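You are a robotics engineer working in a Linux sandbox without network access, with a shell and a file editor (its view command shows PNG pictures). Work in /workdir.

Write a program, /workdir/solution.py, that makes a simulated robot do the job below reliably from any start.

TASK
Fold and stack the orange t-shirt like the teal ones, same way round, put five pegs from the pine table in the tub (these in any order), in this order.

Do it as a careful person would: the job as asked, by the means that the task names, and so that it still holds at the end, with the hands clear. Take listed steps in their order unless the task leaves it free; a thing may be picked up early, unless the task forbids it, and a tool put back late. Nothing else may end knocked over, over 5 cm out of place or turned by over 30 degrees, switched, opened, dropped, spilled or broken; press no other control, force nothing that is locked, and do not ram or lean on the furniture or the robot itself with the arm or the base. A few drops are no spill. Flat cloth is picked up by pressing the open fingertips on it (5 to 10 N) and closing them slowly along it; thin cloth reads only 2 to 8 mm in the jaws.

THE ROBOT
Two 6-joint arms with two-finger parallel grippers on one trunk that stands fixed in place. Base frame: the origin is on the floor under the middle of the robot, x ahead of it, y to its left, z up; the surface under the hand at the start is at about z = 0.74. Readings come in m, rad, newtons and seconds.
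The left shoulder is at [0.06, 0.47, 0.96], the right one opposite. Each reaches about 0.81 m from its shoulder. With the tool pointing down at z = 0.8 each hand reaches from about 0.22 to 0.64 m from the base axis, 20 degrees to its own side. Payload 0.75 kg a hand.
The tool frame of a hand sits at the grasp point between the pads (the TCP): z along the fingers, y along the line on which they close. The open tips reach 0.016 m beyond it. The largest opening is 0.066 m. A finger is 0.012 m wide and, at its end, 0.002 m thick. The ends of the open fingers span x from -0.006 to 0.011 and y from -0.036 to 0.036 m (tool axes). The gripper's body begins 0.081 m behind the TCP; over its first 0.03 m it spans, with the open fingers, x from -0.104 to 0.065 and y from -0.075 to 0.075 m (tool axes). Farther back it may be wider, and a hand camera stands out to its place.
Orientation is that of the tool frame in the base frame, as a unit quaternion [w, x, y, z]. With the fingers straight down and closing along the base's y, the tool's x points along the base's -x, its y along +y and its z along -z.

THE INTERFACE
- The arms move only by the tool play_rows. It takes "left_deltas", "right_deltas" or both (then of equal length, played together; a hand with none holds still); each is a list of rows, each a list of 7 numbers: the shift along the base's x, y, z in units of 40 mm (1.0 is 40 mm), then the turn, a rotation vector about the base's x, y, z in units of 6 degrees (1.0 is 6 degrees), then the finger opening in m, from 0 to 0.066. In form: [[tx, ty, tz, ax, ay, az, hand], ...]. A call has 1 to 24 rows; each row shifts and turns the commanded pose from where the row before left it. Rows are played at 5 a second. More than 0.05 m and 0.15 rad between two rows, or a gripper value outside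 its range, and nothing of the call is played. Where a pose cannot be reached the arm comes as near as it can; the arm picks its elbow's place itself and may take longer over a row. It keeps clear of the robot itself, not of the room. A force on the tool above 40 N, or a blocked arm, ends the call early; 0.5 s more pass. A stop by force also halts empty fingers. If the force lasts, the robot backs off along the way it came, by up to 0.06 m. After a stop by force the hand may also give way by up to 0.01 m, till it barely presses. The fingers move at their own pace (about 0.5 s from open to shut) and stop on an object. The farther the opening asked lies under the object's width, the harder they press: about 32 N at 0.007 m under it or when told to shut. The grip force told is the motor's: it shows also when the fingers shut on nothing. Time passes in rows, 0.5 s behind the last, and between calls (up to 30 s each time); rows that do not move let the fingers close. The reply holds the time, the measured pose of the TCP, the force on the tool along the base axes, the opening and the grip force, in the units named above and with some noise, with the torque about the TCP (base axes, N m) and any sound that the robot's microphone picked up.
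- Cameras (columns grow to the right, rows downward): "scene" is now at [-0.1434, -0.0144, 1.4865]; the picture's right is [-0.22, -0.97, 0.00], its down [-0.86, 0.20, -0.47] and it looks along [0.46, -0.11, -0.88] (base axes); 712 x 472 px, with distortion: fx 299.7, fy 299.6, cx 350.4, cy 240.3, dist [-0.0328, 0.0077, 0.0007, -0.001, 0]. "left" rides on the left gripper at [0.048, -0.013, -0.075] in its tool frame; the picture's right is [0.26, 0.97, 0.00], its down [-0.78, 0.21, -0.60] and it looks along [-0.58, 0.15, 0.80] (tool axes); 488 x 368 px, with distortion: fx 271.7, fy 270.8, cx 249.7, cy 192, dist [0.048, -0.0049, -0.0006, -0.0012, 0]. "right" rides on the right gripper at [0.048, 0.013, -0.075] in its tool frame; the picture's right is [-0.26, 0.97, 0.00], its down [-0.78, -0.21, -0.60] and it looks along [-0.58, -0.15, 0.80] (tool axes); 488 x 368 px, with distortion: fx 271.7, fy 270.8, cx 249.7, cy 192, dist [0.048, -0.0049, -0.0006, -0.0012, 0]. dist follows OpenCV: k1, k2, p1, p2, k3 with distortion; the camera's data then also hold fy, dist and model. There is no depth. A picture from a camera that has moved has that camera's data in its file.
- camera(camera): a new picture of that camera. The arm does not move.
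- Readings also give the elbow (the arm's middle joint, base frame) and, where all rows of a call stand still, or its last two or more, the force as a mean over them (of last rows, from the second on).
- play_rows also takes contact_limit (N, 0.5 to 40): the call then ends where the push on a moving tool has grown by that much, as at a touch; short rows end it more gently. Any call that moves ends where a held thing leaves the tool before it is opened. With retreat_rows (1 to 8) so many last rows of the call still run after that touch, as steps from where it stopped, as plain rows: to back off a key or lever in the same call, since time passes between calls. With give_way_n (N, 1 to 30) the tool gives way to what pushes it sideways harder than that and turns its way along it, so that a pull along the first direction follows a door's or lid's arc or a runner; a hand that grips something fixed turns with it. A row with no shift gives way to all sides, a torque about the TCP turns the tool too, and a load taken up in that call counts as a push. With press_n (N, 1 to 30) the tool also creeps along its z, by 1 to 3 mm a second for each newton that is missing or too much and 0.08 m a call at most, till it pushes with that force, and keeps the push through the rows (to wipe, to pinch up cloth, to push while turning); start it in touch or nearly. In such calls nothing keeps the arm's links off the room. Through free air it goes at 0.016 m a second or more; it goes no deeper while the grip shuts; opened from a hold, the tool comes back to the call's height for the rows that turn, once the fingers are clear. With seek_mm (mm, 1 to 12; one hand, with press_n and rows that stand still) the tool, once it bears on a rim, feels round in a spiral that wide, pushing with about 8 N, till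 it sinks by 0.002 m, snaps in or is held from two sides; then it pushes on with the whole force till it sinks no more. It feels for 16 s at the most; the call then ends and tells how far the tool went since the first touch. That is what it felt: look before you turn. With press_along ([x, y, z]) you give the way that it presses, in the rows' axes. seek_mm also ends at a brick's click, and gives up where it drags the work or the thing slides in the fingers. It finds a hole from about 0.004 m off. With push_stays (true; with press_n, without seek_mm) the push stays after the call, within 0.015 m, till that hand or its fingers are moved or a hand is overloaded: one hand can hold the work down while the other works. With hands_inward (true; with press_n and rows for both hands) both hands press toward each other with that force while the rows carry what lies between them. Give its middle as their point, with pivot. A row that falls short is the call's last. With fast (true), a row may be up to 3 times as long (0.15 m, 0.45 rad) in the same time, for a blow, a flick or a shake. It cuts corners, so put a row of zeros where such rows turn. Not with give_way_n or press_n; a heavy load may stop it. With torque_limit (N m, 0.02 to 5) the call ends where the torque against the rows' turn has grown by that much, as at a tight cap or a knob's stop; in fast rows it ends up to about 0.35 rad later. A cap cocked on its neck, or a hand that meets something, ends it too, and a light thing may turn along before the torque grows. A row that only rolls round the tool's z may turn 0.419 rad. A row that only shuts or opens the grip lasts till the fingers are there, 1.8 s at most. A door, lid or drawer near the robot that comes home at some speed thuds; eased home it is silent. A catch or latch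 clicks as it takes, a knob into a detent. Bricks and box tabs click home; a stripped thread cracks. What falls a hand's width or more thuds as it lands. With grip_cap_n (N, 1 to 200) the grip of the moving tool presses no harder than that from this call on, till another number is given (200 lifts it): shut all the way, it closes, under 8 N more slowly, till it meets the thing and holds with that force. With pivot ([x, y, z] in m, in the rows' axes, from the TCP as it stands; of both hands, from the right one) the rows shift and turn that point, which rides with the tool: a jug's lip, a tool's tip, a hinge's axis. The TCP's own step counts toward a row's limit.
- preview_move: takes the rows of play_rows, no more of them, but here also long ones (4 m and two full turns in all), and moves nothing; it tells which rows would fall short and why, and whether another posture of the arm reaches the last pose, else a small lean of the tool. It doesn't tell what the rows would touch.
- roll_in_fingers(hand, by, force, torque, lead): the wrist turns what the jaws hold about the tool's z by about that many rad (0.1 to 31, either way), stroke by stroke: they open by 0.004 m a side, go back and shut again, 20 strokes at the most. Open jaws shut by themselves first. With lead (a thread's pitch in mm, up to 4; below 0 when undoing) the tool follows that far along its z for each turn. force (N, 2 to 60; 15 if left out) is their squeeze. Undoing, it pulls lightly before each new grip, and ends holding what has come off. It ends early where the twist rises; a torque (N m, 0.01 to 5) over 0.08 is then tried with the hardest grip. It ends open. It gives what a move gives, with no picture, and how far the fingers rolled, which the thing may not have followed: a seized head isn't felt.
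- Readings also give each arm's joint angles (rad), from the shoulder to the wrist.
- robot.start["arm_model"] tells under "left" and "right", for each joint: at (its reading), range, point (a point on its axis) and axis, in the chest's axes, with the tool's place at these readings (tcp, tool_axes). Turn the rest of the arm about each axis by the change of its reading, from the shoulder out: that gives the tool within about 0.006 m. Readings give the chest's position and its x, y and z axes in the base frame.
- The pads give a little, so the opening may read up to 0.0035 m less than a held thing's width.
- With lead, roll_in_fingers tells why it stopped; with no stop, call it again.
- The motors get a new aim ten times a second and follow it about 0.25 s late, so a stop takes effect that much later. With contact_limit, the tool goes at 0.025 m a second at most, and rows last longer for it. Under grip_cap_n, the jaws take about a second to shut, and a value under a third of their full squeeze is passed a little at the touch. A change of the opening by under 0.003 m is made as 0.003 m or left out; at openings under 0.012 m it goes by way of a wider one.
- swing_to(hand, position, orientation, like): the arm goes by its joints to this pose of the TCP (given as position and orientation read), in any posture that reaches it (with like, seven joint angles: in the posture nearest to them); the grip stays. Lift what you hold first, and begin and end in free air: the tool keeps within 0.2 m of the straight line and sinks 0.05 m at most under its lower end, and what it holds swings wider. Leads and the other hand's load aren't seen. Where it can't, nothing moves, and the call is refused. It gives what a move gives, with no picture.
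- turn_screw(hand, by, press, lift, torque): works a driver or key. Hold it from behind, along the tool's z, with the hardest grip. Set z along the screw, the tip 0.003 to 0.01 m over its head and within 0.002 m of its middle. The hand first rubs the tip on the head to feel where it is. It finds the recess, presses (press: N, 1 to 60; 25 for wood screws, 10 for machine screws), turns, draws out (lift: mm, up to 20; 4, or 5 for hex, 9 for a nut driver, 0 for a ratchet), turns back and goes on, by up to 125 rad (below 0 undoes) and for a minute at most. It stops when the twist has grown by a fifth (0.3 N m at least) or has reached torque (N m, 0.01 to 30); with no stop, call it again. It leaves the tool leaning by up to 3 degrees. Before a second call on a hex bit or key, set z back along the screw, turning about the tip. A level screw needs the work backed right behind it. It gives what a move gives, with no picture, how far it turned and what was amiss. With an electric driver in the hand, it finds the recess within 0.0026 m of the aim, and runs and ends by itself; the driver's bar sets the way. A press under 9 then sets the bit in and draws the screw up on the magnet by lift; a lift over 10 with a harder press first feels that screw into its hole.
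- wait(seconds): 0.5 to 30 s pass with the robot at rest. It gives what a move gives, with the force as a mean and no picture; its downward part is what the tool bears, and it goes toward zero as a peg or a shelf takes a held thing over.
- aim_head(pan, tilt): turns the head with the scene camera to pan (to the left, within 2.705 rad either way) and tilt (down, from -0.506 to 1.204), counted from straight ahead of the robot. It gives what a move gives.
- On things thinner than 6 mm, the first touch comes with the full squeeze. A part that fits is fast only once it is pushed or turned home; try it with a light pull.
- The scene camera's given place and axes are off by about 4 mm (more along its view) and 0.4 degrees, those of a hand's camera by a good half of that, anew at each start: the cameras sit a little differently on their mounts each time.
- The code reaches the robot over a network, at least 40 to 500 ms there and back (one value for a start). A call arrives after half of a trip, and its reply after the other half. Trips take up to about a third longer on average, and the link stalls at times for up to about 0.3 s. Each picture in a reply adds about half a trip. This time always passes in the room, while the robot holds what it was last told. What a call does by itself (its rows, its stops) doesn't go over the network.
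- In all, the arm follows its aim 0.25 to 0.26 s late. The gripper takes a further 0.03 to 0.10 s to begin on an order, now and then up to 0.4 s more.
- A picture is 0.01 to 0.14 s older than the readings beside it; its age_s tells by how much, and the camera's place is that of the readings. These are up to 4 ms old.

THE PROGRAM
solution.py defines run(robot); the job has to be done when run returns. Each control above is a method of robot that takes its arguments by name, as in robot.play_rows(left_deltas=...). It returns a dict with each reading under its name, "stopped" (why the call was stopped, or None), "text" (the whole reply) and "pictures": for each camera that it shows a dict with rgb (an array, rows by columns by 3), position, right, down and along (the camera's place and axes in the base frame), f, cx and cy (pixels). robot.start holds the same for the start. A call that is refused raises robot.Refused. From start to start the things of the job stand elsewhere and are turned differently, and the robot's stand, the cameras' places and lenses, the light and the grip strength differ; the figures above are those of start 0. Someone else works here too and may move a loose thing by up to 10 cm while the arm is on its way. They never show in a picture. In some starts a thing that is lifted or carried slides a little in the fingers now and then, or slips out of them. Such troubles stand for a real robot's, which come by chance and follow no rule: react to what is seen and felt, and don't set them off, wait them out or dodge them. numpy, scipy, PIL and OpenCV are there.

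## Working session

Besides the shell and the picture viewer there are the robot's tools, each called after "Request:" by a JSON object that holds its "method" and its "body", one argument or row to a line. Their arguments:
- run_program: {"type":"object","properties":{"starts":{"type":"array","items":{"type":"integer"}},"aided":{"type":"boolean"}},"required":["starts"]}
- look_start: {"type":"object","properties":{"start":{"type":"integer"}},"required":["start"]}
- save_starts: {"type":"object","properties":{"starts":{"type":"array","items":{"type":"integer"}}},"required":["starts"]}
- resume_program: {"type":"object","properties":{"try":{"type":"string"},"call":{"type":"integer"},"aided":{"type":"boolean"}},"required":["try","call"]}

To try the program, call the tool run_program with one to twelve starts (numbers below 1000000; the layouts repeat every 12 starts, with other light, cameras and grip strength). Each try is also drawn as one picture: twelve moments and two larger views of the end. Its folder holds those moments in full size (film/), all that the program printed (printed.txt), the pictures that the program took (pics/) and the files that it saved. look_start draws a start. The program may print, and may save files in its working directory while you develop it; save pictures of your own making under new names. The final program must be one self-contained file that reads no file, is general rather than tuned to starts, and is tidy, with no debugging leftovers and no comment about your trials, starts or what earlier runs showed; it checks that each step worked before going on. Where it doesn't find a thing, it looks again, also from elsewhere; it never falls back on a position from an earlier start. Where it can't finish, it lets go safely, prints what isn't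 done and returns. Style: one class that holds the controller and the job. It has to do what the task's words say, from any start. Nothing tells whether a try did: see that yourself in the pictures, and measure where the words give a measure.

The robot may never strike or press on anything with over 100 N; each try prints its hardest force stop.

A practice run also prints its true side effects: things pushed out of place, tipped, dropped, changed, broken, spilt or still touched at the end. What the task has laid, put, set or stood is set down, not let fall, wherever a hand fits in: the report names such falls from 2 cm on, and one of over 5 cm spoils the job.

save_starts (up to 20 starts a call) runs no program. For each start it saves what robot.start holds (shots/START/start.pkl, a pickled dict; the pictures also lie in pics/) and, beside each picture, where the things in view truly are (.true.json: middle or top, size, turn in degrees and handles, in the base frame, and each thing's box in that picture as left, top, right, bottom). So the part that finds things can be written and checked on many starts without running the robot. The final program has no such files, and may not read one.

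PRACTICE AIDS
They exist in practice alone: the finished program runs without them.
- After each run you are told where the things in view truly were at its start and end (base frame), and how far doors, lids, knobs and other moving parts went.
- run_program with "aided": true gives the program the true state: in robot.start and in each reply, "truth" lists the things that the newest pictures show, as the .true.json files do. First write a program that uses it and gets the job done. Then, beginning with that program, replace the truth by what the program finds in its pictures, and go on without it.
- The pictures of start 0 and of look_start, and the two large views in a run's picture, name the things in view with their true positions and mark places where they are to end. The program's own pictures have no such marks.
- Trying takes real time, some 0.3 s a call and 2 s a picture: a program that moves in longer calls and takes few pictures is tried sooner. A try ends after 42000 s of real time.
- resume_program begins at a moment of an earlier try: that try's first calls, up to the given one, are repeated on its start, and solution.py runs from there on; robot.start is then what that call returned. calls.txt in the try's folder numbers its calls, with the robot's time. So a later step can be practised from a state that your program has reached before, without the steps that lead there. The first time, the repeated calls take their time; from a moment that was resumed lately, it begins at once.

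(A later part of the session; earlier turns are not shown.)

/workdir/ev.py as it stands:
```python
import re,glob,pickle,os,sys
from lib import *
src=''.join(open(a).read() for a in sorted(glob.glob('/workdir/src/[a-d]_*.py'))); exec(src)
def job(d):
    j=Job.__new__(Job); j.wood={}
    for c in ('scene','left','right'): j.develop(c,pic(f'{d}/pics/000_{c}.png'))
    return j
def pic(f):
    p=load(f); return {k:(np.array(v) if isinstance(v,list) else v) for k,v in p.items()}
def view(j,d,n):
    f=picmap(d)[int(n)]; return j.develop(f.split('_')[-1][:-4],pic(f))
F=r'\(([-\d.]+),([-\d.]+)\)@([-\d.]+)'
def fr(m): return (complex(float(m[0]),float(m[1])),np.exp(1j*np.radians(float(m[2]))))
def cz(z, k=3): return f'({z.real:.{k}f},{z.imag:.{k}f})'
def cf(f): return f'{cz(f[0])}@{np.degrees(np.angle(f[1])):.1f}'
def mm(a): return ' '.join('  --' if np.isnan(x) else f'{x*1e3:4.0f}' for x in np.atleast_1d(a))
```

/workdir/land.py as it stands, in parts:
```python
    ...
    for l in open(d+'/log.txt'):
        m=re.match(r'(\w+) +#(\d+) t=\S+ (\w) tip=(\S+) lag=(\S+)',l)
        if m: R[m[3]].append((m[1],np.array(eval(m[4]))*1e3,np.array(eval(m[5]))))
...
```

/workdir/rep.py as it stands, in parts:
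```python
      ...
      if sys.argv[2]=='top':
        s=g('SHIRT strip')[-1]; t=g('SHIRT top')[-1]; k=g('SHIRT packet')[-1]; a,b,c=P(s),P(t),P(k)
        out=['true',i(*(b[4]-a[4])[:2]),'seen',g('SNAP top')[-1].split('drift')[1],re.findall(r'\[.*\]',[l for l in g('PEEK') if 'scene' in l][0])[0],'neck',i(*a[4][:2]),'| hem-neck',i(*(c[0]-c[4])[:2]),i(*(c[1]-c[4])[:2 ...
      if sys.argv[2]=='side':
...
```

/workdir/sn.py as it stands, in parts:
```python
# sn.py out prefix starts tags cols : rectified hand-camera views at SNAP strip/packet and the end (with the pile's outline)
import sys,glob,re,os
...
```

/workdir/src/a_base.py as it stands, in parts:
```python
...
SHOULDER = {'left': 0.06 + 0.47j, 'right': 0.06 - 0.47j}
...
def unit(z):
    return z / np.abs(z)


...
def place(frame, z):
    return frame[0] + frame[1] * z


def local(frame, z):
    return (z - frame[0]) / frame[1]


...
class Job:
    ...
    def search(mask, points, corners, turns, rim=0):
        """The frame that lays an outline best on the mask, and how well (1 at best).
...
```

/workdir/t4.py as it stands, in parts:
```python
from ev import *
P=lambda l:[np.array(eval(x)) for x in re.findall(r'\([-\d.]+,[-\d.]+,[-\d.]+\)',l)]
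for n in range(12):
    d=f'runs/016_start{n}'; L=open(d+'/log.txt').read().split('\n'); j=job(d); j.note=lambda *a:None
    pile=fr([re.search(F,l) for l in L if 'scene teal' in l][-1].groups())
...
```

View /tmp/a.png

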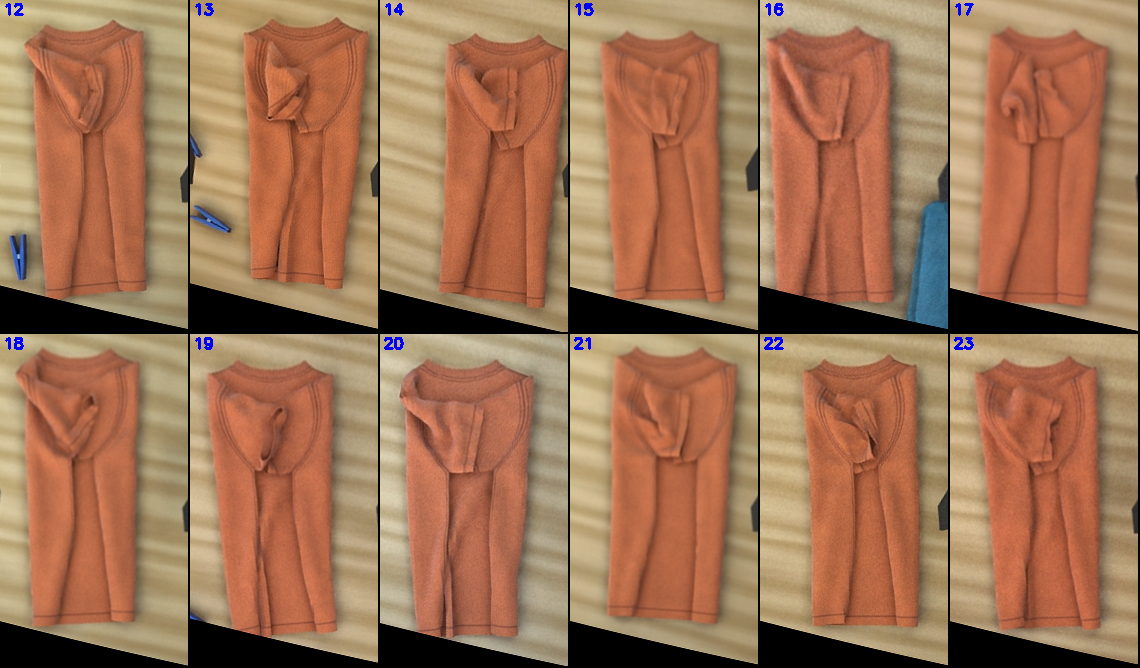

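```bash
cd /workdir; cat > t5.py <<'E'
from ev import *
P=lambda l:[np.array(eval(x)) for x in re.findall(r'\([-\d.]+,[-\d.]+,[-\d.]+\)',l)]
R=[]
for d in sorted(sum((glob.glob(f'runs/{p}_*') for p in sys.argv[1:]),[]),key=lambda s:(s[:8],int(s.split('start')[1]))):
    L=open(d+'/log.txt').read().split('\n'); g=lambda k:[l for l in L if k in l]
    if not g('SHIRT packet'): continue
    k=L.index(g('SNAP top')[-1]); f0=fr(re.search(F,g('SNAP strip')[-1]).groups()); ft=fr(re.search(F,L[k]).groups()); fp=fr(re.search(F,g('SNAP packet')[0]).groups())
    off=[complex(*eval([l for l in L[:k] if 'PEEK' in l and h+' orange' in l][-1].split()[-1]))/f0[1] for h in ('left','right')]
    tip=lambda l:np.array(eval(re.search(r'tip=(\S+)',l)[1]))
    tp=[tip([l for l in L[:k] if f' {h} tip' in l][-1]) for h in 'lr']
    gp=[tip([l for l in L[:k] if f' {h} tip' in l and l.startswith('pinch')][-1]) for h in 'lr']
    ep=[tip([l for l in L[k:] if f' {h} tip' in l][1]) for h in 'lr']
    a,b,c=P(g('SHIRT strip')[-1]),P(g('SHIRT top')[-1]),P(g('SHIRT packet')[0])
    lo=lambda p,f=f0:local(f,complex(*p[:2]))
    neck=local(ft,place(fp,complex(*c[4][:2])))
    row=[b[4][1]-a[4][1], a[1][0]-a[0][0],(off[0]-off[1]).real/1e3,(lo(gp[0])-lo(gp[1])).real,(lo(tp[0])-lo(tp[1])).real,tp[0][2]-tp[1][2],b[1][0]-b[0][0],b[1][2]-b[0][2],(b[0][1]+b[1][1]-a[0][1]-a[1][1])/2,a[4][1],neck.imag-b[4][1],neck.real-b[4][0],(lo(ep[0],ft)+lo(ep[1],ft)-lo(gp[0])-lo(gp[1])).imag/2-neck.imag,(c[0][1]+c[1][1]-a[0][1]-a[1][1])/2-c[4][1]]
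    R.append(row); print(d[5:8],d.split('start')[1].rjust(2),mm(row))
print('cols: drift | strip du(l-r) | off du | grip du | top du, dz read | top du,dz true | top mid v | neck v strip | neck later v,u | hands-neck | hem-neck'); R=np.array(R); print('mean  ',mm(R.mean(0))); print('sd    ',mm(R.std(0))); print(np.round(np.corrcoef(R.T)[0],2))
E
python3 t5.py 016 017
```

```text
016  0  -31    7  -10  -10   -2   -9   13   -4   -4   -3    2    5    1    8
016  1  -24   20   -1   -5   -2    4   23   -6    1   15   -2    3   14   23
016  2   -2   12   14   13    0   -4   -9  -19   -1   -3    3   -1   -1    8
016  3  -23   12   -2   -7    2   -1   20  -15   -7    4   -0   -1    1   10
016  4  -31   -8  -13  -14    1    3    8   -3   -6    5    6    4   -4    4
016  5  -25  -18  -16  -14   -6    2  -16    5  -11   -1    7    0   -5   -8
016  6  -17   13  -10  -10    2    2   24    5  -10    4    3    8   -7    2
016  7  -21    2   -3   -5   -3    1   -3    7   -3    1    1    3   -6    4
016  8  -10    3   -7  -14   -0    2   15    1   -7   11   -2    4  -11   -9
016  9   -9    8    1    3    1   -2   10  -10   -1    6    1    1   -6    1
016 10  -22   10    2    0    0   -1   10  -14   -2   -2    2    7    2   11
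016 11    9   18   11    7   -3  -12    0   -8    4   -7   -1    4    8   23
017 12  -19   -4   -8   -9    2   -7   11   -4   -4    5   -1   -1   -3   -3
017 13  -31   26    4    2   -1   -9   32  -24   -2    6    9   12  -11    7
017 14   -6   30   13   14   -0  -10   20  -18   -1    8    1   -0   -6   15
017 15  -15   25   -5   -7   -2   -6   28  -10   -3    5    1    3    2    9
017 16  -34    4   -9  -13    4   -8   28  -10   -6   19   -1   -1   -7   -9
017 17  -26    4  -16  -22    2    2   30   -2   -8   17   -5   18   -9  -10
017 18  -20   -2   -7   -8   -1   -6    0  -11   -3    9   -3   -1   -3   -3
017 19   -7    2   -3   -7   -1   -4    8   -7   -6  -13   -3   17   14   14
017 20  -13   -4   -8  -17    1    0   18    9   -8   22   -1    0  -16  -12
017 21  -24   14    2    3    1   -4   18   -6   -5   19   -1    0  -12  -11
017 22  -14    9   -2   -5    0   -3   15   -8    4    4   -1   -1    1   21
017 23    5   18    2   -2   -1   -7   14    2   -1   -6    2    1    6   22
cols: drift | strip du(l-r) | off du | grip du | top du, dz read | top du,dz true | top mid v | neck v strip | neck later v,u | hands-neck | hem-neck
mean    -17    8   -3   -5   -0   -3   13   -6   -4    5    1    4   -2    5
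sd       11   11    8    9    2    5   12    8    4    9    3    5    7   11
[ 1.    0.3   0.6   0.5  -0.19 -0.29 -0.3   0.01  0.44 -0.44 -0.21 -0.12
  0.33  0.45]
```

```bash
cd /workdir; cat > tub.py <<'E'
from ev import *
for d in sorted(glob.glob(f'runs/{sys.argv[1]}_*'),key=lambda s:int(s.split('start')[1])):
    L=open(d+'/log.txt').read().split('\n'); out=[]; tb=None; last=None; r0=None
    for k,l in enumerate(L):
        if 'scene tub' in l:
            t=complex(l.split()[4]); o=unit(t-SHOULDER['left']); r0=r0 or abs(t-SHOULDER['left'])
            if last: out.append(last+f' mv{((t-tb)/o).real*1e3:.0f}'); last=None
            tb=t
        if 'PEEK' in l and 'white' in l: off=complex(*eval(l.split()[-1]))/o
        if l.startswith('set_peg') and L[k+1].startswith('set_peg') and L[k+2].startswith('park'):
            l=L[k-1]
            if 'tip' not in l: continue
            p=eval(re.search(r'tip=(\S+)',l)[1]); z=(complex(*p[:2])-tb)/o*1e3-off
            last=f"o{off.real:.0f} s{z.real:.0f} z{p[2]*1e3:.0f} L{re.search(r'L=(\d+)',l)[1]} F{eval(re.search(r'F=(\S+)',l)[1])[2]}"
    print(d.split('start')[1],f'{r0:.2f}',' | '.join(out))
E
python3 tub.py 017; grep -h "NOTE.* tub (" runs/017*/log.txt | awk '{printf "%s,%s ",$5,$6}'; echo; grep -m7 "^set_peg" runs/017_start19/log.txt | cut -c1-110;  grep -B5 -A3 "^press.*stopped" runs/017_start17/log.txt | tail -9 | cut -c1-110
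```

```text
12 0.72 o-1 s25 z29 L48 F7 mv0 | o-2 s0 z31 L41 F8 mv-3 | o-2 s-19 z33 L33 F8 mv-3 | o-2 s22 z34 L48 F6 mv0 | o-2 s-2 z34 L38 F9 mv0
13 0.69 o6 s23 z27 L46 F7 mv0 | o6 s-1 z23 L36 F10 mv-11 | o6 s-19 z22 L27 F6 mv-9 | o5 s1 z36 L29 F12 mv0
14 0.57 o-17 s19 z11 L13 F13 mv0 | o-16 s1 z20 L0 F17 mv0 | o-16 s-18 z26 L1 F19 mv-0 | o-16 s17 z27 L13 F12 mv0 | o-17 s-5 z25 L1 F7 mv-2
15 0.64 o-8 s20 z12 L24 F9 mv2 | o-9 s-2 z14 L17 F8 mv-1 | o-9 s-18 z22 L13 F11 mv-7 | o-9 s16 z26 L21 F7 mv-2 | o-7 s-2 z30 L15 F9 mv1
16 0.69 o-20 s19 z19 L35 F7 mv-11 | o-21 s-0 z16 L24 F8 mv-6 | o-21 s-15 z16 L19 F7 mv-14 | o-13 s17 z38 L28 F13 mv0 | o-14 s-2 z33 L21 F11 mv0
17 0.53 o-4 s18 z15 L14 F5 mv0 | o-4 s-2 z13 L1 F5 mv0 | o-4 s-12 z24 L0 F9 mv0 | o-4 s14 z30 L14 F13 mv1 | o-6 s-5 z29 L1 F13 mv-0
18 0.70 o-3 s25 z19 L44 F7 mv-5 | o-1 s1 z23 L35 F9 mv-3 | o-0 s-17 z29 L29 F10 mv-4 | o-0 s18 z26 L39 F7 mv0 | o0 s-2 z31 L32 F9 mv0
19 0.69 o-1 s21 z13 L38 F9 mv-5 | o-1 s0 z20 L30 F9 mv-16 | o2 s-21 z20 L21 F9 mv-23 | o3 s22 z35 L26 F11 mv0 | o3 s-2 z31 L19 F9 mv0
20 0.67 o-24 s21 z15 L27 F7 mv0 | o-25 s-4 z12 L20 F7 mv-3 | o-25 s-17 z16 L16 F8 mv-7 | o-24 s17 z30 L24 F10 mv1 | o-25 s-3 z32 L17 F9 mv0
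21 0.44 o-5 s17 z11 L13 F10 mv1 | o-5 s-3 z14 L1 F5 mv0 | o-5 s-16 z28 L0 F25 mv0 | o-5 s18 z29 L13 F12 mv0 | o-5 s-2 z34 L0 F19 mv0
22 0.70 o13 s25 z30 L49 F11 mv4 | o9 s-0 z26 L40 F8 mv-14 | o13 s-17 z25 L32 F8 mv-9 | o9 s18 z32 L40 F7 mv0 | o9 s-2 z30 L32 F8 mv-2
23 0.68 o-7 s18 z7 L35 F6 mv-8 | o-5 s-1 z15 L28 F9 mv-9 | o-6 s-17 z22 L20 F10 mv-10 | o-15 s30 z23 L28 F6 mv-1 | o-13 s-4 z30 L19 F8 mv-0
9,18 13,15 10,10 10,17 10,13 14,17 12,17 16,17 15,17 15,17 14,16 13,20 14,17 10,18 11,18 15,18 15,18 15,12 16,13 16,17 16,4 16,5 16,6 19,6 17,8 18,8 17,16 16,16 17,16 16,16 15,16 15,18 15,18 15,16 17,16 9,22 11,22 17,12 18,11 17,11 16,7 15,8 16,7 19,7 16,7 16,14 16,15 16,18 16,16 15,17 12,17 11,14 14,16 13,17 12,17 17,8 16,8 16,9 17,2 14,4 15,4 17,5 
set_peg   #126 t=201/1786 l tip=[0.741,0.305,0.044] lag=[9,-4,21] L=37 F=[6,-2,4] o=15.6 g=31 
set_peg   #127 t=202/1787 l tip=[0.751,0.302,0.035] lag=[4,-3,15] L=39 F=[-30,9,4] o=15.6 g=31 
set_peg   #128 t=203/1789 l tip=[0.746,0.303,0.013] lag=[6,-4,17] L=38 F=[1,0,9] o=15.6 g=31 
set_peg   #129 t=204/1790 l tip=[0.747,0.301,0.014] lag=[6,-2,15] L=38 F=[-2,0,7] o=23.1 g=0 
set_peg   #130 t=206/1792 l tip=[0.754,0.301,0.086] lag=[6,-4,28] L=37 F=[-4,0,-8] o=23.8 g=0 
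set_peg   #143 t=224/1808 l tip=[0.714,0.308,0.044] lag=[7,-5,21] L=29 F=[8,-2,5] o=15.6 g=31 
set_peg   #144 t=225/1809 l tip=[0.723,0.303,0.035] lag=[2,-2,16] L=30 F=[-29,8,4] o=15.6 g=31 
   NOTE #185 scene tub 0.581+0.387j 0.51 0.92
take_peg  #186 t=310/1917 l tip=[0.7,0.165,0.119] lag=[6,3,1] L=41 F=[-23,11,0] o=65.7 g=0 
take_peg  #187 t=311/1918 l tip=[0.695,0.167,0.042] lag=[11,1,8] L=41 F=[-2,1,5] o=65.7 g=0 
   NOTE #188 peg 1 (-3-7j)
slide     #189 t=316/1921 l tip=[0.723,0.146,0.04] lag=[4,4,-1] L=48 F=[-23,12,7] o=29.5 g=0 
press     #190 t=318/1922 l tip=[0.73,0.148,0.022] lag=[0,0,8] L=49 F=[12,-5,0] o=29.5 g=0 stopped in row 4 (l
press     #191 t=319/1923 l tip=[0.734,0.147,0.028] lag=[-4,2,-4] L=50 F=[-28,14,11] o=29.5 g=0 
slide     #195 t=324/1929 l tip=[0.642,0.192,0.018] lag=[-6,0,7] L=47 F=[17,-3,-12] o=29.5 g=0 
   !! left hand out of reach, approached as far as the arm can: row 1 (row 1: the arm can't take that pose fro
```

```bash
cd /workdir; for n in 17 20 12 14 19 22; do echo "== $n"; awk '/SNAP strip/ {p=1} /^fold_hem/ {p=0} p' runs/017_start$n/log.txt | grep " r tip" | grep -E "^(pinch|press)" | awk '{print $1,$5,$6,$8,$9}' | sed -E 's/tip=\[[^,]*,[^,]*,/z/; s/lag=\[[^,]*,[^,]*,/lag/; s/\]//g' | tail -n +2 | head -5 | tr '\n' ';' ; echo; done
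```

```text
== 17
pinch z0.039 lag-9 F=[-4,-1,6 o=49.6;press z0.012 lag-10 F=[-10,-13,22 o=49.8;press z0.014 lag-9 F=[-1,-1,-9 o=49.6;press z0.012 lag-13 F=[-13,-11,24 o=49.0;press z0.013 lag-9 F=[0,0,-9 o=49.6;
== 20
pinch z0.03 lag0 F=[4,0,6 o=50.0;press z0.014 lag-3 F=[-9,-4,7 o=50.0;press z0.012 lag-3 F=[-7,-6,8 o=50.0;press z0.012 lag-5 F=[-10,-11,22 o=50.0;press z0.014 lag-5 F=[3,-1,-9 o=50.0;
== 12
pinch z0.033 lag-3 F=[-6,-3,7 o=49.6;press z0.013 lag-5 F=[-10,-8,12 o=49.9;pinch z0.004 lag-7 F=[-6,-6,14 o=8.7;pinch z0.005 lag-8 F=[-6,-3,12 o=6.5;pinch z0.005 lag-8 F=[-2,-1,1 o=5.6;
== 14
pinch z0.035 lag-5 F=[6,1,6 o=49.9;press z0.014 lag-8 F=[-7,-2,7 o=49.9;press z0.011 lag-7 F=[-5,-4,9 o=49.9;press z0.011 lag-9 F=[-11,-5,13 o=49.4;pinch z0.002 lag-11 F=[-12,-5,16 o=6.7;
== 19
pinch z0.034 lag-4 F=[3,3,7 o=49.6;press z0.013 lag-6 F=[-9,-7,9 o=49.6;press z0.013 lag-8 F=[-10,-10,17 o=50.0;pinch z0.005 lag-10 F=[-9,-4,19 o=7.5;pinch z0.006 lag-11 F=[0,0,4 o=4.8;
== 22
pinch z0.037 lag-7 F=[4,0,6 o=50.1;press z0.013 lag-9 F=[-6,-5,7 o=50.1;press z0.012 lag-10 F=[-9,-9,15 o=50.3;pinch z0.004 lag-13 F=[-6,-6,18 o=4.9;pinch z0.018 lag-10 F=[9,5,-12 o=4.7;
```

```bash
cd /workdir; ls; ls src; wc -l src/*.py; cat mk.py; cat src/v17.py
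```

```text
carry.py
colstat.py
dev
dry.py
ed.py
ends.py
ev.py
grips.py
laid.py
land.py
lg.py
lib.py
mk.py
mont.py
pics
pv.py
rep.py
runs
shots
sn.py
snaps.py
solution.py
src
start0
t1.py
t2.py
t3.py
t4.py
t5.py
tub.py
a_base.py
b_shirt.py
c_pegs.py
v12.py
v13.py
v14.py
v15.py
v16.py
v17.py
z_dev.py
  456 src/a_base.py
  354 src/b_shirt.py
  131 src/c_pegs.py
   13 src/v12.py
   11 src/v13.py
   14 src/v14.py
    8 src/v15.py
   10 src/v16.py
    8 src/v17.py
   68 src/z_dev.py
 1073 total
import sys,glob,pickle,os
c='dev/starts.pkl'
S=pickle.load(open(c,'rb')) if os.path.exists(c) else {}
for f in glob.glob('shots/*/start.pkl'):
    n=int(f.split('/')[1])
    if n not in S.values(): S[tuple(pickle.load(open(f,'rb'))['right_position'])]=n
pickle.dump(S,open(c,'wb'))
parts=sorted(glob.glob('src/[a-d]_*.py'))+['src/z_dev.py','src/'+sys.argv[1]]
open('solution.py','w').write(''.join(open(a).read() for a in parts)+f'\nSTART={S!r}\n')
compile(open('solution.py').read(),'s','exec')
BASE = {'w': 0.036, 'in': 0.0, **dict(line=0.098, du=0.016, H=(0.055, 0.06), bow=(0, -0.012), end=(0.027, 0.028), lean=0.61, ro=0.012, sweep=0.04, sdir=0.3,
        hw=0.05, hL=0.035, hu=0.012, collar=0.49, hx=0.2, top=0.228, tl=0.84, ue=0.365, x0=0.243, comp=1, hs=0,
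        run=0.35, R=0.11, trail=0.1, straight=0.16, uh=(0.11, 0.095, 0.11), eu=0.005, eh=0.062, back=0.0, th=0)}
def variant(n):
    k = (n or 0) % 12; V = {}
    if k % 2: V.update(hs=0.04)
    if k % 4 >= 2: V.update(back=0.02, th=-0.004)
    return V
```

```bash
cd /workdir; cat src/a_*.py
```

```text
"""Fold the orange t-shirt, stack it on the teal pile, then put five pegs in the tub.

Points and directions on the table are complex numbers (x + iy in the base frame) and heights
count from the table top. A frame is (origin, direction); on the shirt the real axis runs from the
hem to the collar. A hand's pose is (fingertip position, rotation, opening).
"""
import re

import cv2
import numpy as np
from scipy.spatial.transform import Rotation

TABLE = 0.74
HANDS = ('left', 'right')
SIDE = {'left': 1, 'right': -1}
SHOULDER = {'left': 0.06 + 0.47j, 'right': 0.06 - 0.47j}
SHOULDER_Z, UPPER_ARM, FOREARM, WRIST_TO_TIP, TCP_TO_TIP = 0.96, 0.3059, 0.2999, 0.2157, 0.016
OPEN, FINGER_WEDGE = 0.066, 0.37
# How far friction keeps the wrist, the elbow, the shoulder and the waist behind their commands (rad).
PLAY = np.array([0.01, 0.017, 0.017, 0.007])
# Where to look from: the head's pan and tilt, and places for the hands' cameras.
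GAZES = ((-0.2, 0.92), (-0.55, 1.0), (0.25, 0.9))
LOOKOUTS = {'left': (0.3 + 0.15j, 0.3 + 0.4j, 0.6 + 0.3j), 'right': (0.42 - 0.2j, 0.42 - 0.55j)}
DOWN = Rotation.from_matrix(np.diag([-1.0, 1.0, -1.0]))

# The left half of the flat shirt's outline, from the middle of the hem to the middle of the neck.
HEM, ARMPIT, CUFF_LOW, CUFF_HIGH = 0.1665j, 0.268 + 0.1665j, 0.253 + 0.203j, 0.347 + 0.257j
SEAM, NECK_SIDE, NECK = 0.41 + 0.142j, 0.452 + 0.055j, 0.435 + 0j
FLAT = np.array([0, HEM, ARMPIT, CUFF_LOW, CUFF_HIGH, SEAM, NECK_SIDE, NECK])
# The folded shirt: half its width, its length, its far corner, and the height of the pile.
HALF_WIDTH, LENGTH, CORNER, PILE_TOP = 0.0945, 0.229, 0.433, 0.042
CREASE, MIDDLE = NECK_SIDE.real - LENGTH, NECK_SIDE.real - LENGTH / 2
# The left half of the outline with that side folded in, and with the hem folded up too.
STRIP = np.array([0, 1j * HALF_WIDTH, CORNER + 1j * HALF_WIDTH, NECK_SIDE, NECK])
PACKET = STRIP + [CREASE, CREASE, 0, 0, 0]
PEG_LENGTH, PEG_WIDTH, PEG_HEIGHT = 0.072, 0.022, 0.016
TUB_SIDE, TUB_HEIGHT = 0.11, 0.045
TUB = TUB_SIDE / 2 * np.array([-1 + 1j, 1 + 1j, 1 - 1j, -1 - 1j, -1 + 1j])


def unit(z):
    return z / np.abs(z)


def dot(a, b):
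    return (a * np.conj(b)).real


def mirror(z, side):
    return np.real(z) + 1j * side * np.imag(z)


def place(frame, z):
    return frame[0] + frame[1] * z


def local(frame, z):
    return (z - frame[0]) / frame[1]


def xyz(z, height):
    return np.stack(np.broadcast_arrays(np.real(z), np.imag(z), TABLE + np.asarray(height)), -1)


def flat(point):
    return point[..., 0] + 1j * point[..., 1]


def tool(facing, lean=0j):
    """Fingers down and closing across `facing`, then tilted by |lean| rad to point along `lean`."""
    return (Rotation.from_rotvec([np.imag(lean), -np.real(lean), 0])
            * Rotation.from_euler('z', np.angle(facing)) * DOWN)


def posture(rotation):
    """The facing and the lean from which `tool` makes this rotation."""
    fingers = rotation.apply([0, 0, 1])
    lean = flat(fingers) / np.sinc(np.arccos(min(1, -fingers[2])) / np.pi)
    return -flat((DOWN * tool(1, lean).inv() * rotation).apply([1, 0, 0])), lean


def joints(hand, tip, rotation):
    """Angles, places and axes of the wrist, the elbow, the shoulder and the waist for a pose."""
    shoulder, fingers = xyz(SHOULDER[hand], SHOULDER_Z - TABLE), rotation.apply([0, 0, 1])
    wrist = tip - WRIST_TO_TIP * fingers
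    span, out = np.linalg.norm(wrist - shoulder), unit(flat(wrist - shoulder))
    bend = np.arccos(min(1, (UPPER_ARM ** 2 + span ** 2 - FOREARM ** 2) / (2 * UPPER_ARM * span)))
    pitch = np.arccos((wrist - shoulder)[2] / span) - bend
    elbow = shoulder + UPPER_ARM * np.array([out.real * np.sin(pitch), out.imag * np.sin(pitch), np.cos(pitch)])
    hinge, level = np.cross(wrist - elbow, fingers), [-out.imag, out.real, 0]
    angles = [np.arctan2(np.linalg.norm(hinge), (wrist - elbow) @ fingers), 2 * bend, pitch, np.angle(out)]
    axes = [hinge / (np.linalg.norm(hinge) + 1e-3), level, level, [0, 0, 1]]
    return np.array(angles), [wrist, elbow, shoulder, shoulder], np.array(axes)


def between(hand, a, b, f):
    """The pose at a share of the way between two others; the wrist never turns through its stop."""
    yaws, leans = [], []
    for tip, rotation, _ in (a, b):
        (facing, lean), outward = posture(rotation), flat(tip) - SHOULDER[hand]
        yaws.append(np.angle(outward) + np.angle(facing / outward))
        leans.append(lean)
    return a[0] + f * (b[0] - a[0]), tool(np.exp(1j * np.dot(yaws, [1 - f, f])), np.dot(leans, [1 - f, f])), b[2]


def border(corners, step=0.012):
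    """Points along a line of corners, with the normals to its left."""
    points, normals = [], []
    for a, b in zip(corners[:-1], corners[1:]):
        n = max(1, int(abs(b - a) / step))
        points += [a + (b - a) * (k + 0.5) / n for k in range(n)]
        normals += [1j * unit(b - a)] * n
    return np.array(points), np.array(normals)


def both_sides(left, right=None):
    """The whole outline from its left half and its right half (given as on the left)."""
    return np.r_[left, np.conj(left if right is None else right)[-2::-1]]


def half(corners, side):
    """A piece of the left outline, or the same piece of the right one."""
    return mirror(np.array(corners), side)[::side]


def packet_slack(points, normals):
    """A folded shirt may be wider and longer than it should."""
    return [np.abs(normals.imag) > 0.99, np.abs(normals.imag) < 0.99]


class Job:
    def __init__(self, robot):
        self.robot = robot
        self.state = robot.start
        self.command = {hand: (*self.measured(hand), OPEN) for hand in HANDS}
        self.sent = dict(self.command)
        self.lead = {hand: np.zeros(4) for hand in HANDS}
        self.wood, self.gaze, self.adrift = {}, None, set()
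        for camera, picture in robot.start['pictures'].items():
            self.develop(camera, picture)

    # ------------------------------------------------------------------ arms

    def measured(self, hand):
        w, x, y, z = self.state[hand + '_orientation']
        rotation = Rotation.from_quat([x, y, z, w])
        return self.state[hand + '_position'] + rotation.apply([0, 0, TCP_TO_TIP]), rotation

    def lag(self, hand):
        """How far the soft arm has stayed behind its command."""
        return self.command[hand][0] - self.measured(hand)[0]

    def opening(self, hand):
        return self.state[hand + '_opening']

    def shifted(self, hand, by=0j, up=0.0, opening=None):
        tip, rotation, now = self.command[hand]
        return tip + [np.real(by), np.imag(by), up], rotation, now if opening is None else opening

    @staticmethod
    def reaches(hand, tip, rotation):
        wrist, elbow, shoulder, _ = joints(hand, tip, rotation)[0]
        return wrist < 2.12 and elbow > 0.62 and shoulder < 1.38

    def lean_for(self, hand, point, heights, lean=0j, along=None):
        """`lean`, with as much added outward (or along a given line) as the arm needs to get there."""
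        outward = unit(point - SHOULDER[hand])
        way = outward if along is None else along * np.sign(dot(along, outward))
        for _ in range(90):
            rotation = tool(1, lean)
            if all(self.reaches(hand, xyz(point, h), rotation) for h in heights):
                break
            lean = lean + 0.02 * way
            lean *= min(1, 0.85 / max(abs(lean), 1e-6))
        return lean

    def aim(self, hand, point, height, facing, opening, lean=0j):
        lean = self.lean_for(hand, point, (height, height - 0.012), lean)
        return xyz(point, height), tool(facing, lean), opening

    def steps(self, paths, step):
        """Cuts the hands' ways through their poses into rows that they take together.

        A row holds for each hand the pose wanted, the pose to send and the joints' lead: each joint
        is sent ahead, the way it moves, by as much as its friction will hold it back.
        """
        def advance(hand, state, pose):
            angles, pivots, axes = joints(hand, *pose[:2])
            lead = np.clip(state[2] + 3 * (angles - joints(hand, *state[0][:2])[0]), -PLAY, PLAY)
            tip, rotation, opening = pose
            for pivot, turn in zip(pivots, Rotation.from_rotvec(axes * lead[:, None])):
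                tip, rotation = pivot + turn.apply(tip - pivot), turn * rotation
            return pose, (tip, rotation, opening), lead

        def short_enough(a, b):
            return (np.linalg.norm(b[0][0] - a[0][0]) <= step + 1e-6 and np.linalg.norm(b[1][0] - a[1][0]) < 0.047
                    and (b[1][1] * a[1][1].inv()).magnitude() < 0.148)

        rows = [{hand: (self.command[hand], self.sent[hand], self.lead[hand]) for hand in paths}]
        for poses in zip(*paths.values()):
            first, done, stride = rows[-1], 0.0, 1.0
            while done < 1:
                f = min(1.0, done + stride)
                row = {hand: advance(hand, rows[-1][hand], between(hand, first[hand][0], pose, f))
                       for hand, pose in zip(paths, poses)}
                if stride < 1e-3 or all(short_enough(rows[-1][hand], row[hand]) for hand in paths):
                    rows.append(row)
                    done, stride = f, stride * 1.4
                else:
                    stride *= 0.8
        return rows[1:]

    def deltas(self, paths):
        arguments = {}
        for hand, path in paths.items():
            poses = [self.sent[hand], *path]
            tcp = [tip - rotation.apply([0, 0, TCP_TO_TIP]) for tip, rotation, _ in poses]
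            arguments[hand + '_deltas'] = [
                np.r_[(tcp[k + 1] - tcp[k]) / 0.04, (pose[1] * poses[k][1].inv()).as_rotvec() / np.radians(6),
                      pose[2]].tolist() for k, pose in enumerate(path)]
        return arguments

    def move(self, paths, step=0.04, **options):
        """Takes the hands through their poses together. False if they didn't get to the end."""
        rows, misses = self.steps(paths, step), 0
        while rows and misses < 4:
            self.state = self.robot.play_rows(**self.deltas({h: [row[h][1] for row in rows[:24]] for h in paths}), **options)
            short = re.findall(r'(left|right) hand out of reach\D*(\d+)(?:.*?short by ([\d.]+) m)?', self.state['text'])
            played = min(24, len(rows), *(int(row) for _, row, _ in short))
            for hand in paths:
                self.command[hand], self.sent[hand], self.lead[hand] = rows[played - 1][hand]
                if self.state['stopped']:
                    tip, rotation = self.measured(hand)
                    self.start_anew(hand, tip + [0, 0, 0.008], rotation)
            if self.state['stopped']:
                return False
            for hand, _, gap in short:
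                tip, rotation, _ = self.sent[hand]
                back = self.measured(hand)[0] - tip
                self.start_anew(hand, tip + back * min(1, float(gap or 1) / np.linalg.norm(back)), rotation)
            rows, misses = rows[played:], misses + bool(short)
            if short:
                rows = self.steps({hand: [row[hand][0] for row in rows] for hand in paths}, step)
        return not rows

    def start_anew(self, hand, tip, rotation):
        """Takes this for the arm's command after a move that was cut short; `park` makes it exact again."""
        self.command[hand] = self.sent[hand] = (tip, rotation, self.command[hand][2])
        self.lead[hand] = np.zeros(4)
        self.adrift.add(hand)

    def go(self, hand, *poses, step=0.04, **options):
        return self.move({hand: poses}, step, **options)

    def lifted(self, hand, height):
        """The hand's pose raised to this height, drawn in a little if the arm is stretched."""
        tip, rotation, opening = self.command[hand]
        point = flat(tip)
        while not self.reaches(hand, xyz(point, height), rotation) and abs(point - SHOULDER[hand]) > 0.3:
            point -= 0.005 * unit(point - SHOULDER[hand])
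        return xyz(point, max(height, tip[2] - TABLE)), rotation, opening

    def park(self, *hands):
        rests = {hand: self.aim(hand, 0.26 + 0.48j * SIDE[hand], 0.28, 1, OPEN) for hand in hands}
        self.move({hand: [self.lifted(hand, 0.14), rest] for hand, rest in rests.items()
                   if not np.allclose(rest[0], self.command[hand][0])}, 0.045)
        for hand in self.adrift & set(hands):
            tip, rotation, _ = rests[hand]
            self.state = self.robot.swing_to(hand=hand, position=(tip - rotation.apply([0, 0, TCP_TO_TIP])).tolist(),
                                             orientation=np.roll(rotation.as_quat(), 1).tolist(),
                                             like=list(self.state[hand + '_joint angles']))
            self.start_anew(hand, tip, rotation)
            self.adrift.remove(hand)

    def watch(self, hand, point, height, distance, facing=1):
        """A hand camera's picture of a place, from as nearly above as the arm can get."""
        side = SIDE[hand]
        for tilt in np.arange(0, 1.2, 0.04):
            rotation = tool(facing, facing * (-0.47 - 0.11j * side) + tilt * unit(point - SHOULDER[hand]))
            camera = xyz(point, height) - distance * rotation.apply([-0.45, 0.11 * side, 0.886])
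            tip = camera - rotation.apply([0.048, -0.013 * side, -0.091])
            if self.reaches(hand, tip, rotation):
                break
        self.go(hand, self.lifted(hand, 0.14), (tip, rotation, OPEN), step=0.045)
        return self.photo(hand)

    @staticmethod
    def stiffness(hand, point):
        return 1400 * (0.47 / np.clip(abs(point - SHOULDER[hand]), 0.24, 0.6)) ** 1.5

    def press(self, targets, force):
        """Sets the fingertips down from just above: targets gives each hand's point and height."""
        self.move({hand: [(xyz(point, height + 0.002 - force / self.stiffness(hand, point)) + self.lag(hand) * [0.35, 0.35, 1],
                           *self.command[hand][1:])] for hand, (point, height) in targets.items()}, 0.012)
        for _ in range(4):
            missing = {hand: force + 5 - self.state[hand + '_contact_force'][2] for hand in targets}
            deeper = {hand: np.clip(need / self.stiffness(hand, targets[hand][0]), -0.004, 0.006)
                      for hand, need in missing.items() if not -8 < need < 3}
            if not deeper:
                break
            self.move({hand: [self.shifted(hand, up=-depth)] for hand, depth in deeper.items()})

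    # ------------------------------------------------------------------ cameras

    def develop(self, camera, picture):
        """Adds 'tone': redness, blueness and brightness of each pixel against the bare table."""
        rgb = cv2.GaussianBlur(picture['rgb'].astype(np.float32), (0, 0), 0.6 if camera == 'scene' else 1.0) + 4
        red, blue, light = np.log(rgb[..., 0] / rgb[..., 1]), np.log(rgb[..., 2] / rgb[..., 1]), rgb.mean(-1)
        wood = (blue < -0.14) & (red > -0.05) & (red < 0.32) & (light > 0.4 * np.percentile(light, 90))
        if wood.mean() > 0.05:
            self.wood[camera] = [np.median(channel[wood]) for channel in (red, blue, light)]
        red0, blue0, light0 = self.wood.get(camera, (0.14, -0.29, np.percentile(light, 80)))
        return dict(picture, camera=camera, tone=np.dstack([red - red0, blue - blue0, light / light0]).astype(np.float32))

    def photo(self, camera):
        return self.develop(camera, self.robot.camera(camera=camera)['pictures'][camera])

    @staticmethod
    def sample(view, points, height):
        """The tones that the picture shows at a 2-D array of table points; black where it has none."""
        ray = xyz(points, height) - view['position']
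        depth = np.maximum(ray @ view['along'], 1e-3)
        x, y = ray @ view['right'] / depth, ray @ view['down'] / depth
        k1, k2, p1, p2, k3 = view['dist']
        r = np.minimum(x * x + y * y, 3)
        gain = 1 + r * (k1 + r * (k2 + r * k3))
        column = view['f'] * (x * gain + 2 * p1 * x * y + p2 * (r + 2 * x * x)) + view['cx']
        row = view['fy'] * (y * gain + p1 * (r + 2 * y * y) + 2 * p2 * x * y) + view['cy']
        tone = cv2.remap(view['tone'], column.astype(np.float32), row.astype(np.float32), cv2.INTER_LINEAR,
                         borderValue=(-0.15, 0.3, 0))
        return tone[..., 0], tone[..., 1], tone[..., 2]

    def colour(self, view, name, points, height):
        """How much each point has of that colour (1 is all of it), and whether anything hides it."""
        red, blue, light = self.sample(view, points, height)
        amount = {'orange': red / 0.4,
                  'teal': np.minimum(-red / 0.66, (0.95 - blue) / 0.4),
                  'blue': np.minimum(blue - 0.25, -2.5 * red) / 0.6,
                  'white': np.minimum(np.minimum(blue / 0.27, (0.6 - blue) / 0.27), light / 1.1)}[name]
        hidden = (light < 0.12) | (light < 0.6) & (blue > 0.16) & (red > -0.35)
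        return amount, hidden | (name == 'white') & (blue > 0.6)

    def edges(self, view, name, points, normals, height, reach):
        """How far along each normal the colour ends; NaN where no clear edge is seen."""
        pitch, clear = (0.001, 7) if view['camera'] == 'scene' else (0.0005, 8)
        t = np.arange(-reach - clear * pitch, reach + clear * pitch, pitch)
        amount, hidden = self.colour(view, name, points[:, None] + t * normals[:, None], np.reshape(height, (-1, 1)))
        found = np.full(len(points), np.nan)
        for i, (a, unseen) in enumerate(zip(amount, hidden)):
            drops = np.nonzero((a[clear:-clear - 1] >= 0.5) & (a[clear + 1:-clear] < 0.5))[0] + clear
            for k in sorted(drops, key=lambda j: abs(t[j])):
                if (a[k - clear:k - 3] > 0.6).all() and (a[k + 4:k + clear + 1] < 0.45).all() and not unseen[k + clear]:
                    found[i] = t[k] + pitch * (a[k] - 0.5) / (a[k] - a[k + 1])
                    break
        return found

    @staticmethod
    def skyline(view, points, normals, low, high):
        """The height at which the camera sees an edge: its foot if it faces the camera, else its top."""
        toward = dot(normals, flat(np.array(view['position'])) - points) / (view['position'][2] - TABLE)
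        return np.interp(toward, [-0.15, 0.15], [high, low])

    @staticmethod
    def solve(design, gaps, damping):
        weights = np.ones(len(gaps))
        for _ in range(8):
            x = np.linalg.solve((design.T * weights) @ design + np.diag(damping), (design.T * weights) @ gaps)
            weights = 1 / (1 + ((design @ x - gaps) / 0.003) ** 2)
        return x

    def fit(self, view, name, frame, corners, heights, slack=lambda points, normals: []):
        """Fits an outline to the picture. `slack` gives ways in which it may swell along its normals.

        Returns the frame, how far it swelled in each way, and the share of the outline that matched.
        """
        points, normals = border(corners)
        swell = np.reshape(slack(points, normals), (-1, len(points))).T.astype(float)
        sizes, match = np.zeros(swell.shape[1]), 0.0
        for reach in (0.045, 0.03, 0.02, 0.012, 0.012):
            p, n = place(frame, points + normals * (swell @ sizes)), frame[1] * normals
            gaps = self.edges(view, name, p, n, self.skyline(view, p, n, *heights), reach)
            seen, centre = ~np.isnan(gaps), p.mean()
            if seen.sum() < 8:
                return frame, sizes, 0.0
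            design = np.c_[n.real, n.imag, dot(1j * (p - centre), n), swell][seen]
            x = self.solve(design, gaps[seen], [0.05, 0.05, 5e-4] + [0.05] * len(sizes))
            turn = np.exp(1j * x[2])
            frame = (centre + x[0] + 1j * x[1] + (frame[0] - centre) * turn, frame[1] * turn)
            sizes, match = sizes + x[3:], (np.abs(design @ x - gaps[seen]) < 0.007).sum() / len(points)
        return frame, sizes, match

    def offset(self, view, name, points, normals, heights, reach=0.03):
        """How far these points of an edge lie from where they are expected, and the normals of those seen."""
        offset = 0j
        if not len(points):
            return offset, normals
        for span in (reach, reach / 2, 0.01):
            gaps = self.edges(view, name, points + offset, normals, self.skyline(view, points, normals, *heights), span)
            seen = ~np.isnan(gaps)
            offset += complex(*self.solve(np.c_[normals.real, normals.imag][seen], gaps[seen], [0.2, 0.2]))
        return offset, normals[seen]

    def peek(self, hand, name, corners, heights):
        """How far a piece of outline near the fingers lies from where it is expected, or None."""
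        offset, seen = self.offset(self.photo(hand), name, *border(corners, 0.005), heights)
        return offset if len(seen) >= 5 else None

    @staticmethod
    def grid(centre, half_x, half_y, pitch):
        """Table points as an image: rows run along x, columns along y."""
        return centre + np.arange(-half_x, half_x, pitch)[:, None] + 1j * np.arange(-half_y, half_y, pitch)

    def mask(self, view, name, points, height):
        """1 where the points have that colour, -1 where they have another, 0 where they are hidden."""
        amount, hidden = self.colour(view, name, points, height)
        return np.where(hidden, 0, np.where(amount > 0.5, 1, -1)).astype(np.float32)

    @staticmethod
    def search(mask, points, corners, turns, rim=0):
        """The frame that lays an outline best on the mask, and how well (1 at best).

        Colour within `rim` pixels around the outline counts against it.
        """
        pitch = (points[1, 0] - points[0, 0]).real
        centre = complex(corners.real.max() + corners.real.min(), 0) / 2
        size = int(np.abs(corners - centre).max() / pitch) + rim + 2
        inside, outside = np.pad(mask, size), np.pad(np.maximum(mask, 0), size)
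        best = (-np.inf, None)
        for direction in np.exp(1j * np.asarray(turns)):
            shape = (corners - centre) * direction / pitch + size * (1 + 1j)
            template = np.zeros((2 * size + 1,) * 2, np.float32)
            cv2.fillPoly(template, [np.round(np.c_[shape.imag, shape.real] * 16).astype(np.int32)], 1, shift=4)
            scores = cv2.matchTemplate(inside, template, cv2.TM_CCORR)
            if rim:
                ring = cv2.dilate(template, np.ones((2 * rim + 1,) * 2)) - template
                scores -= cv2.matchTemplate(outside, ring, cv2.TM_CCORR)
            _, score, _, (column, row) = cv2.minMaxLoc(scores / template.sum())
            if score > best[0]:
                best = (score, (points[row, column] - centre * direction, direction))
        return best[1], best[0]

    def survey(self, gaze=GAZES[0]):
        """A picture of the table with both hands out of the way."""
        self.park(*HANDS)
        if gaze != self.gaze:
            self.state, self.gaze = self.robot.aim_head(pan=gaze[0], tilt=gaze[1]), gaze
        return self.photo('scene')

    def locate(self, what, hand, finder, *details):
        """Looks from one place after another till the finder sees its thing. Gives the picture too."""
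        for place_to_look in GAZES + LOOKOUTS[hand]:
            view = self.survey(place_to_look) if place_to_look in GAZES else self.watch(hand, place_to_look, 0, 0.45)
            found = finder(view, *details)
            if found:
                return view, found
        raise RuntimeError(f'{what} could not be found')
```

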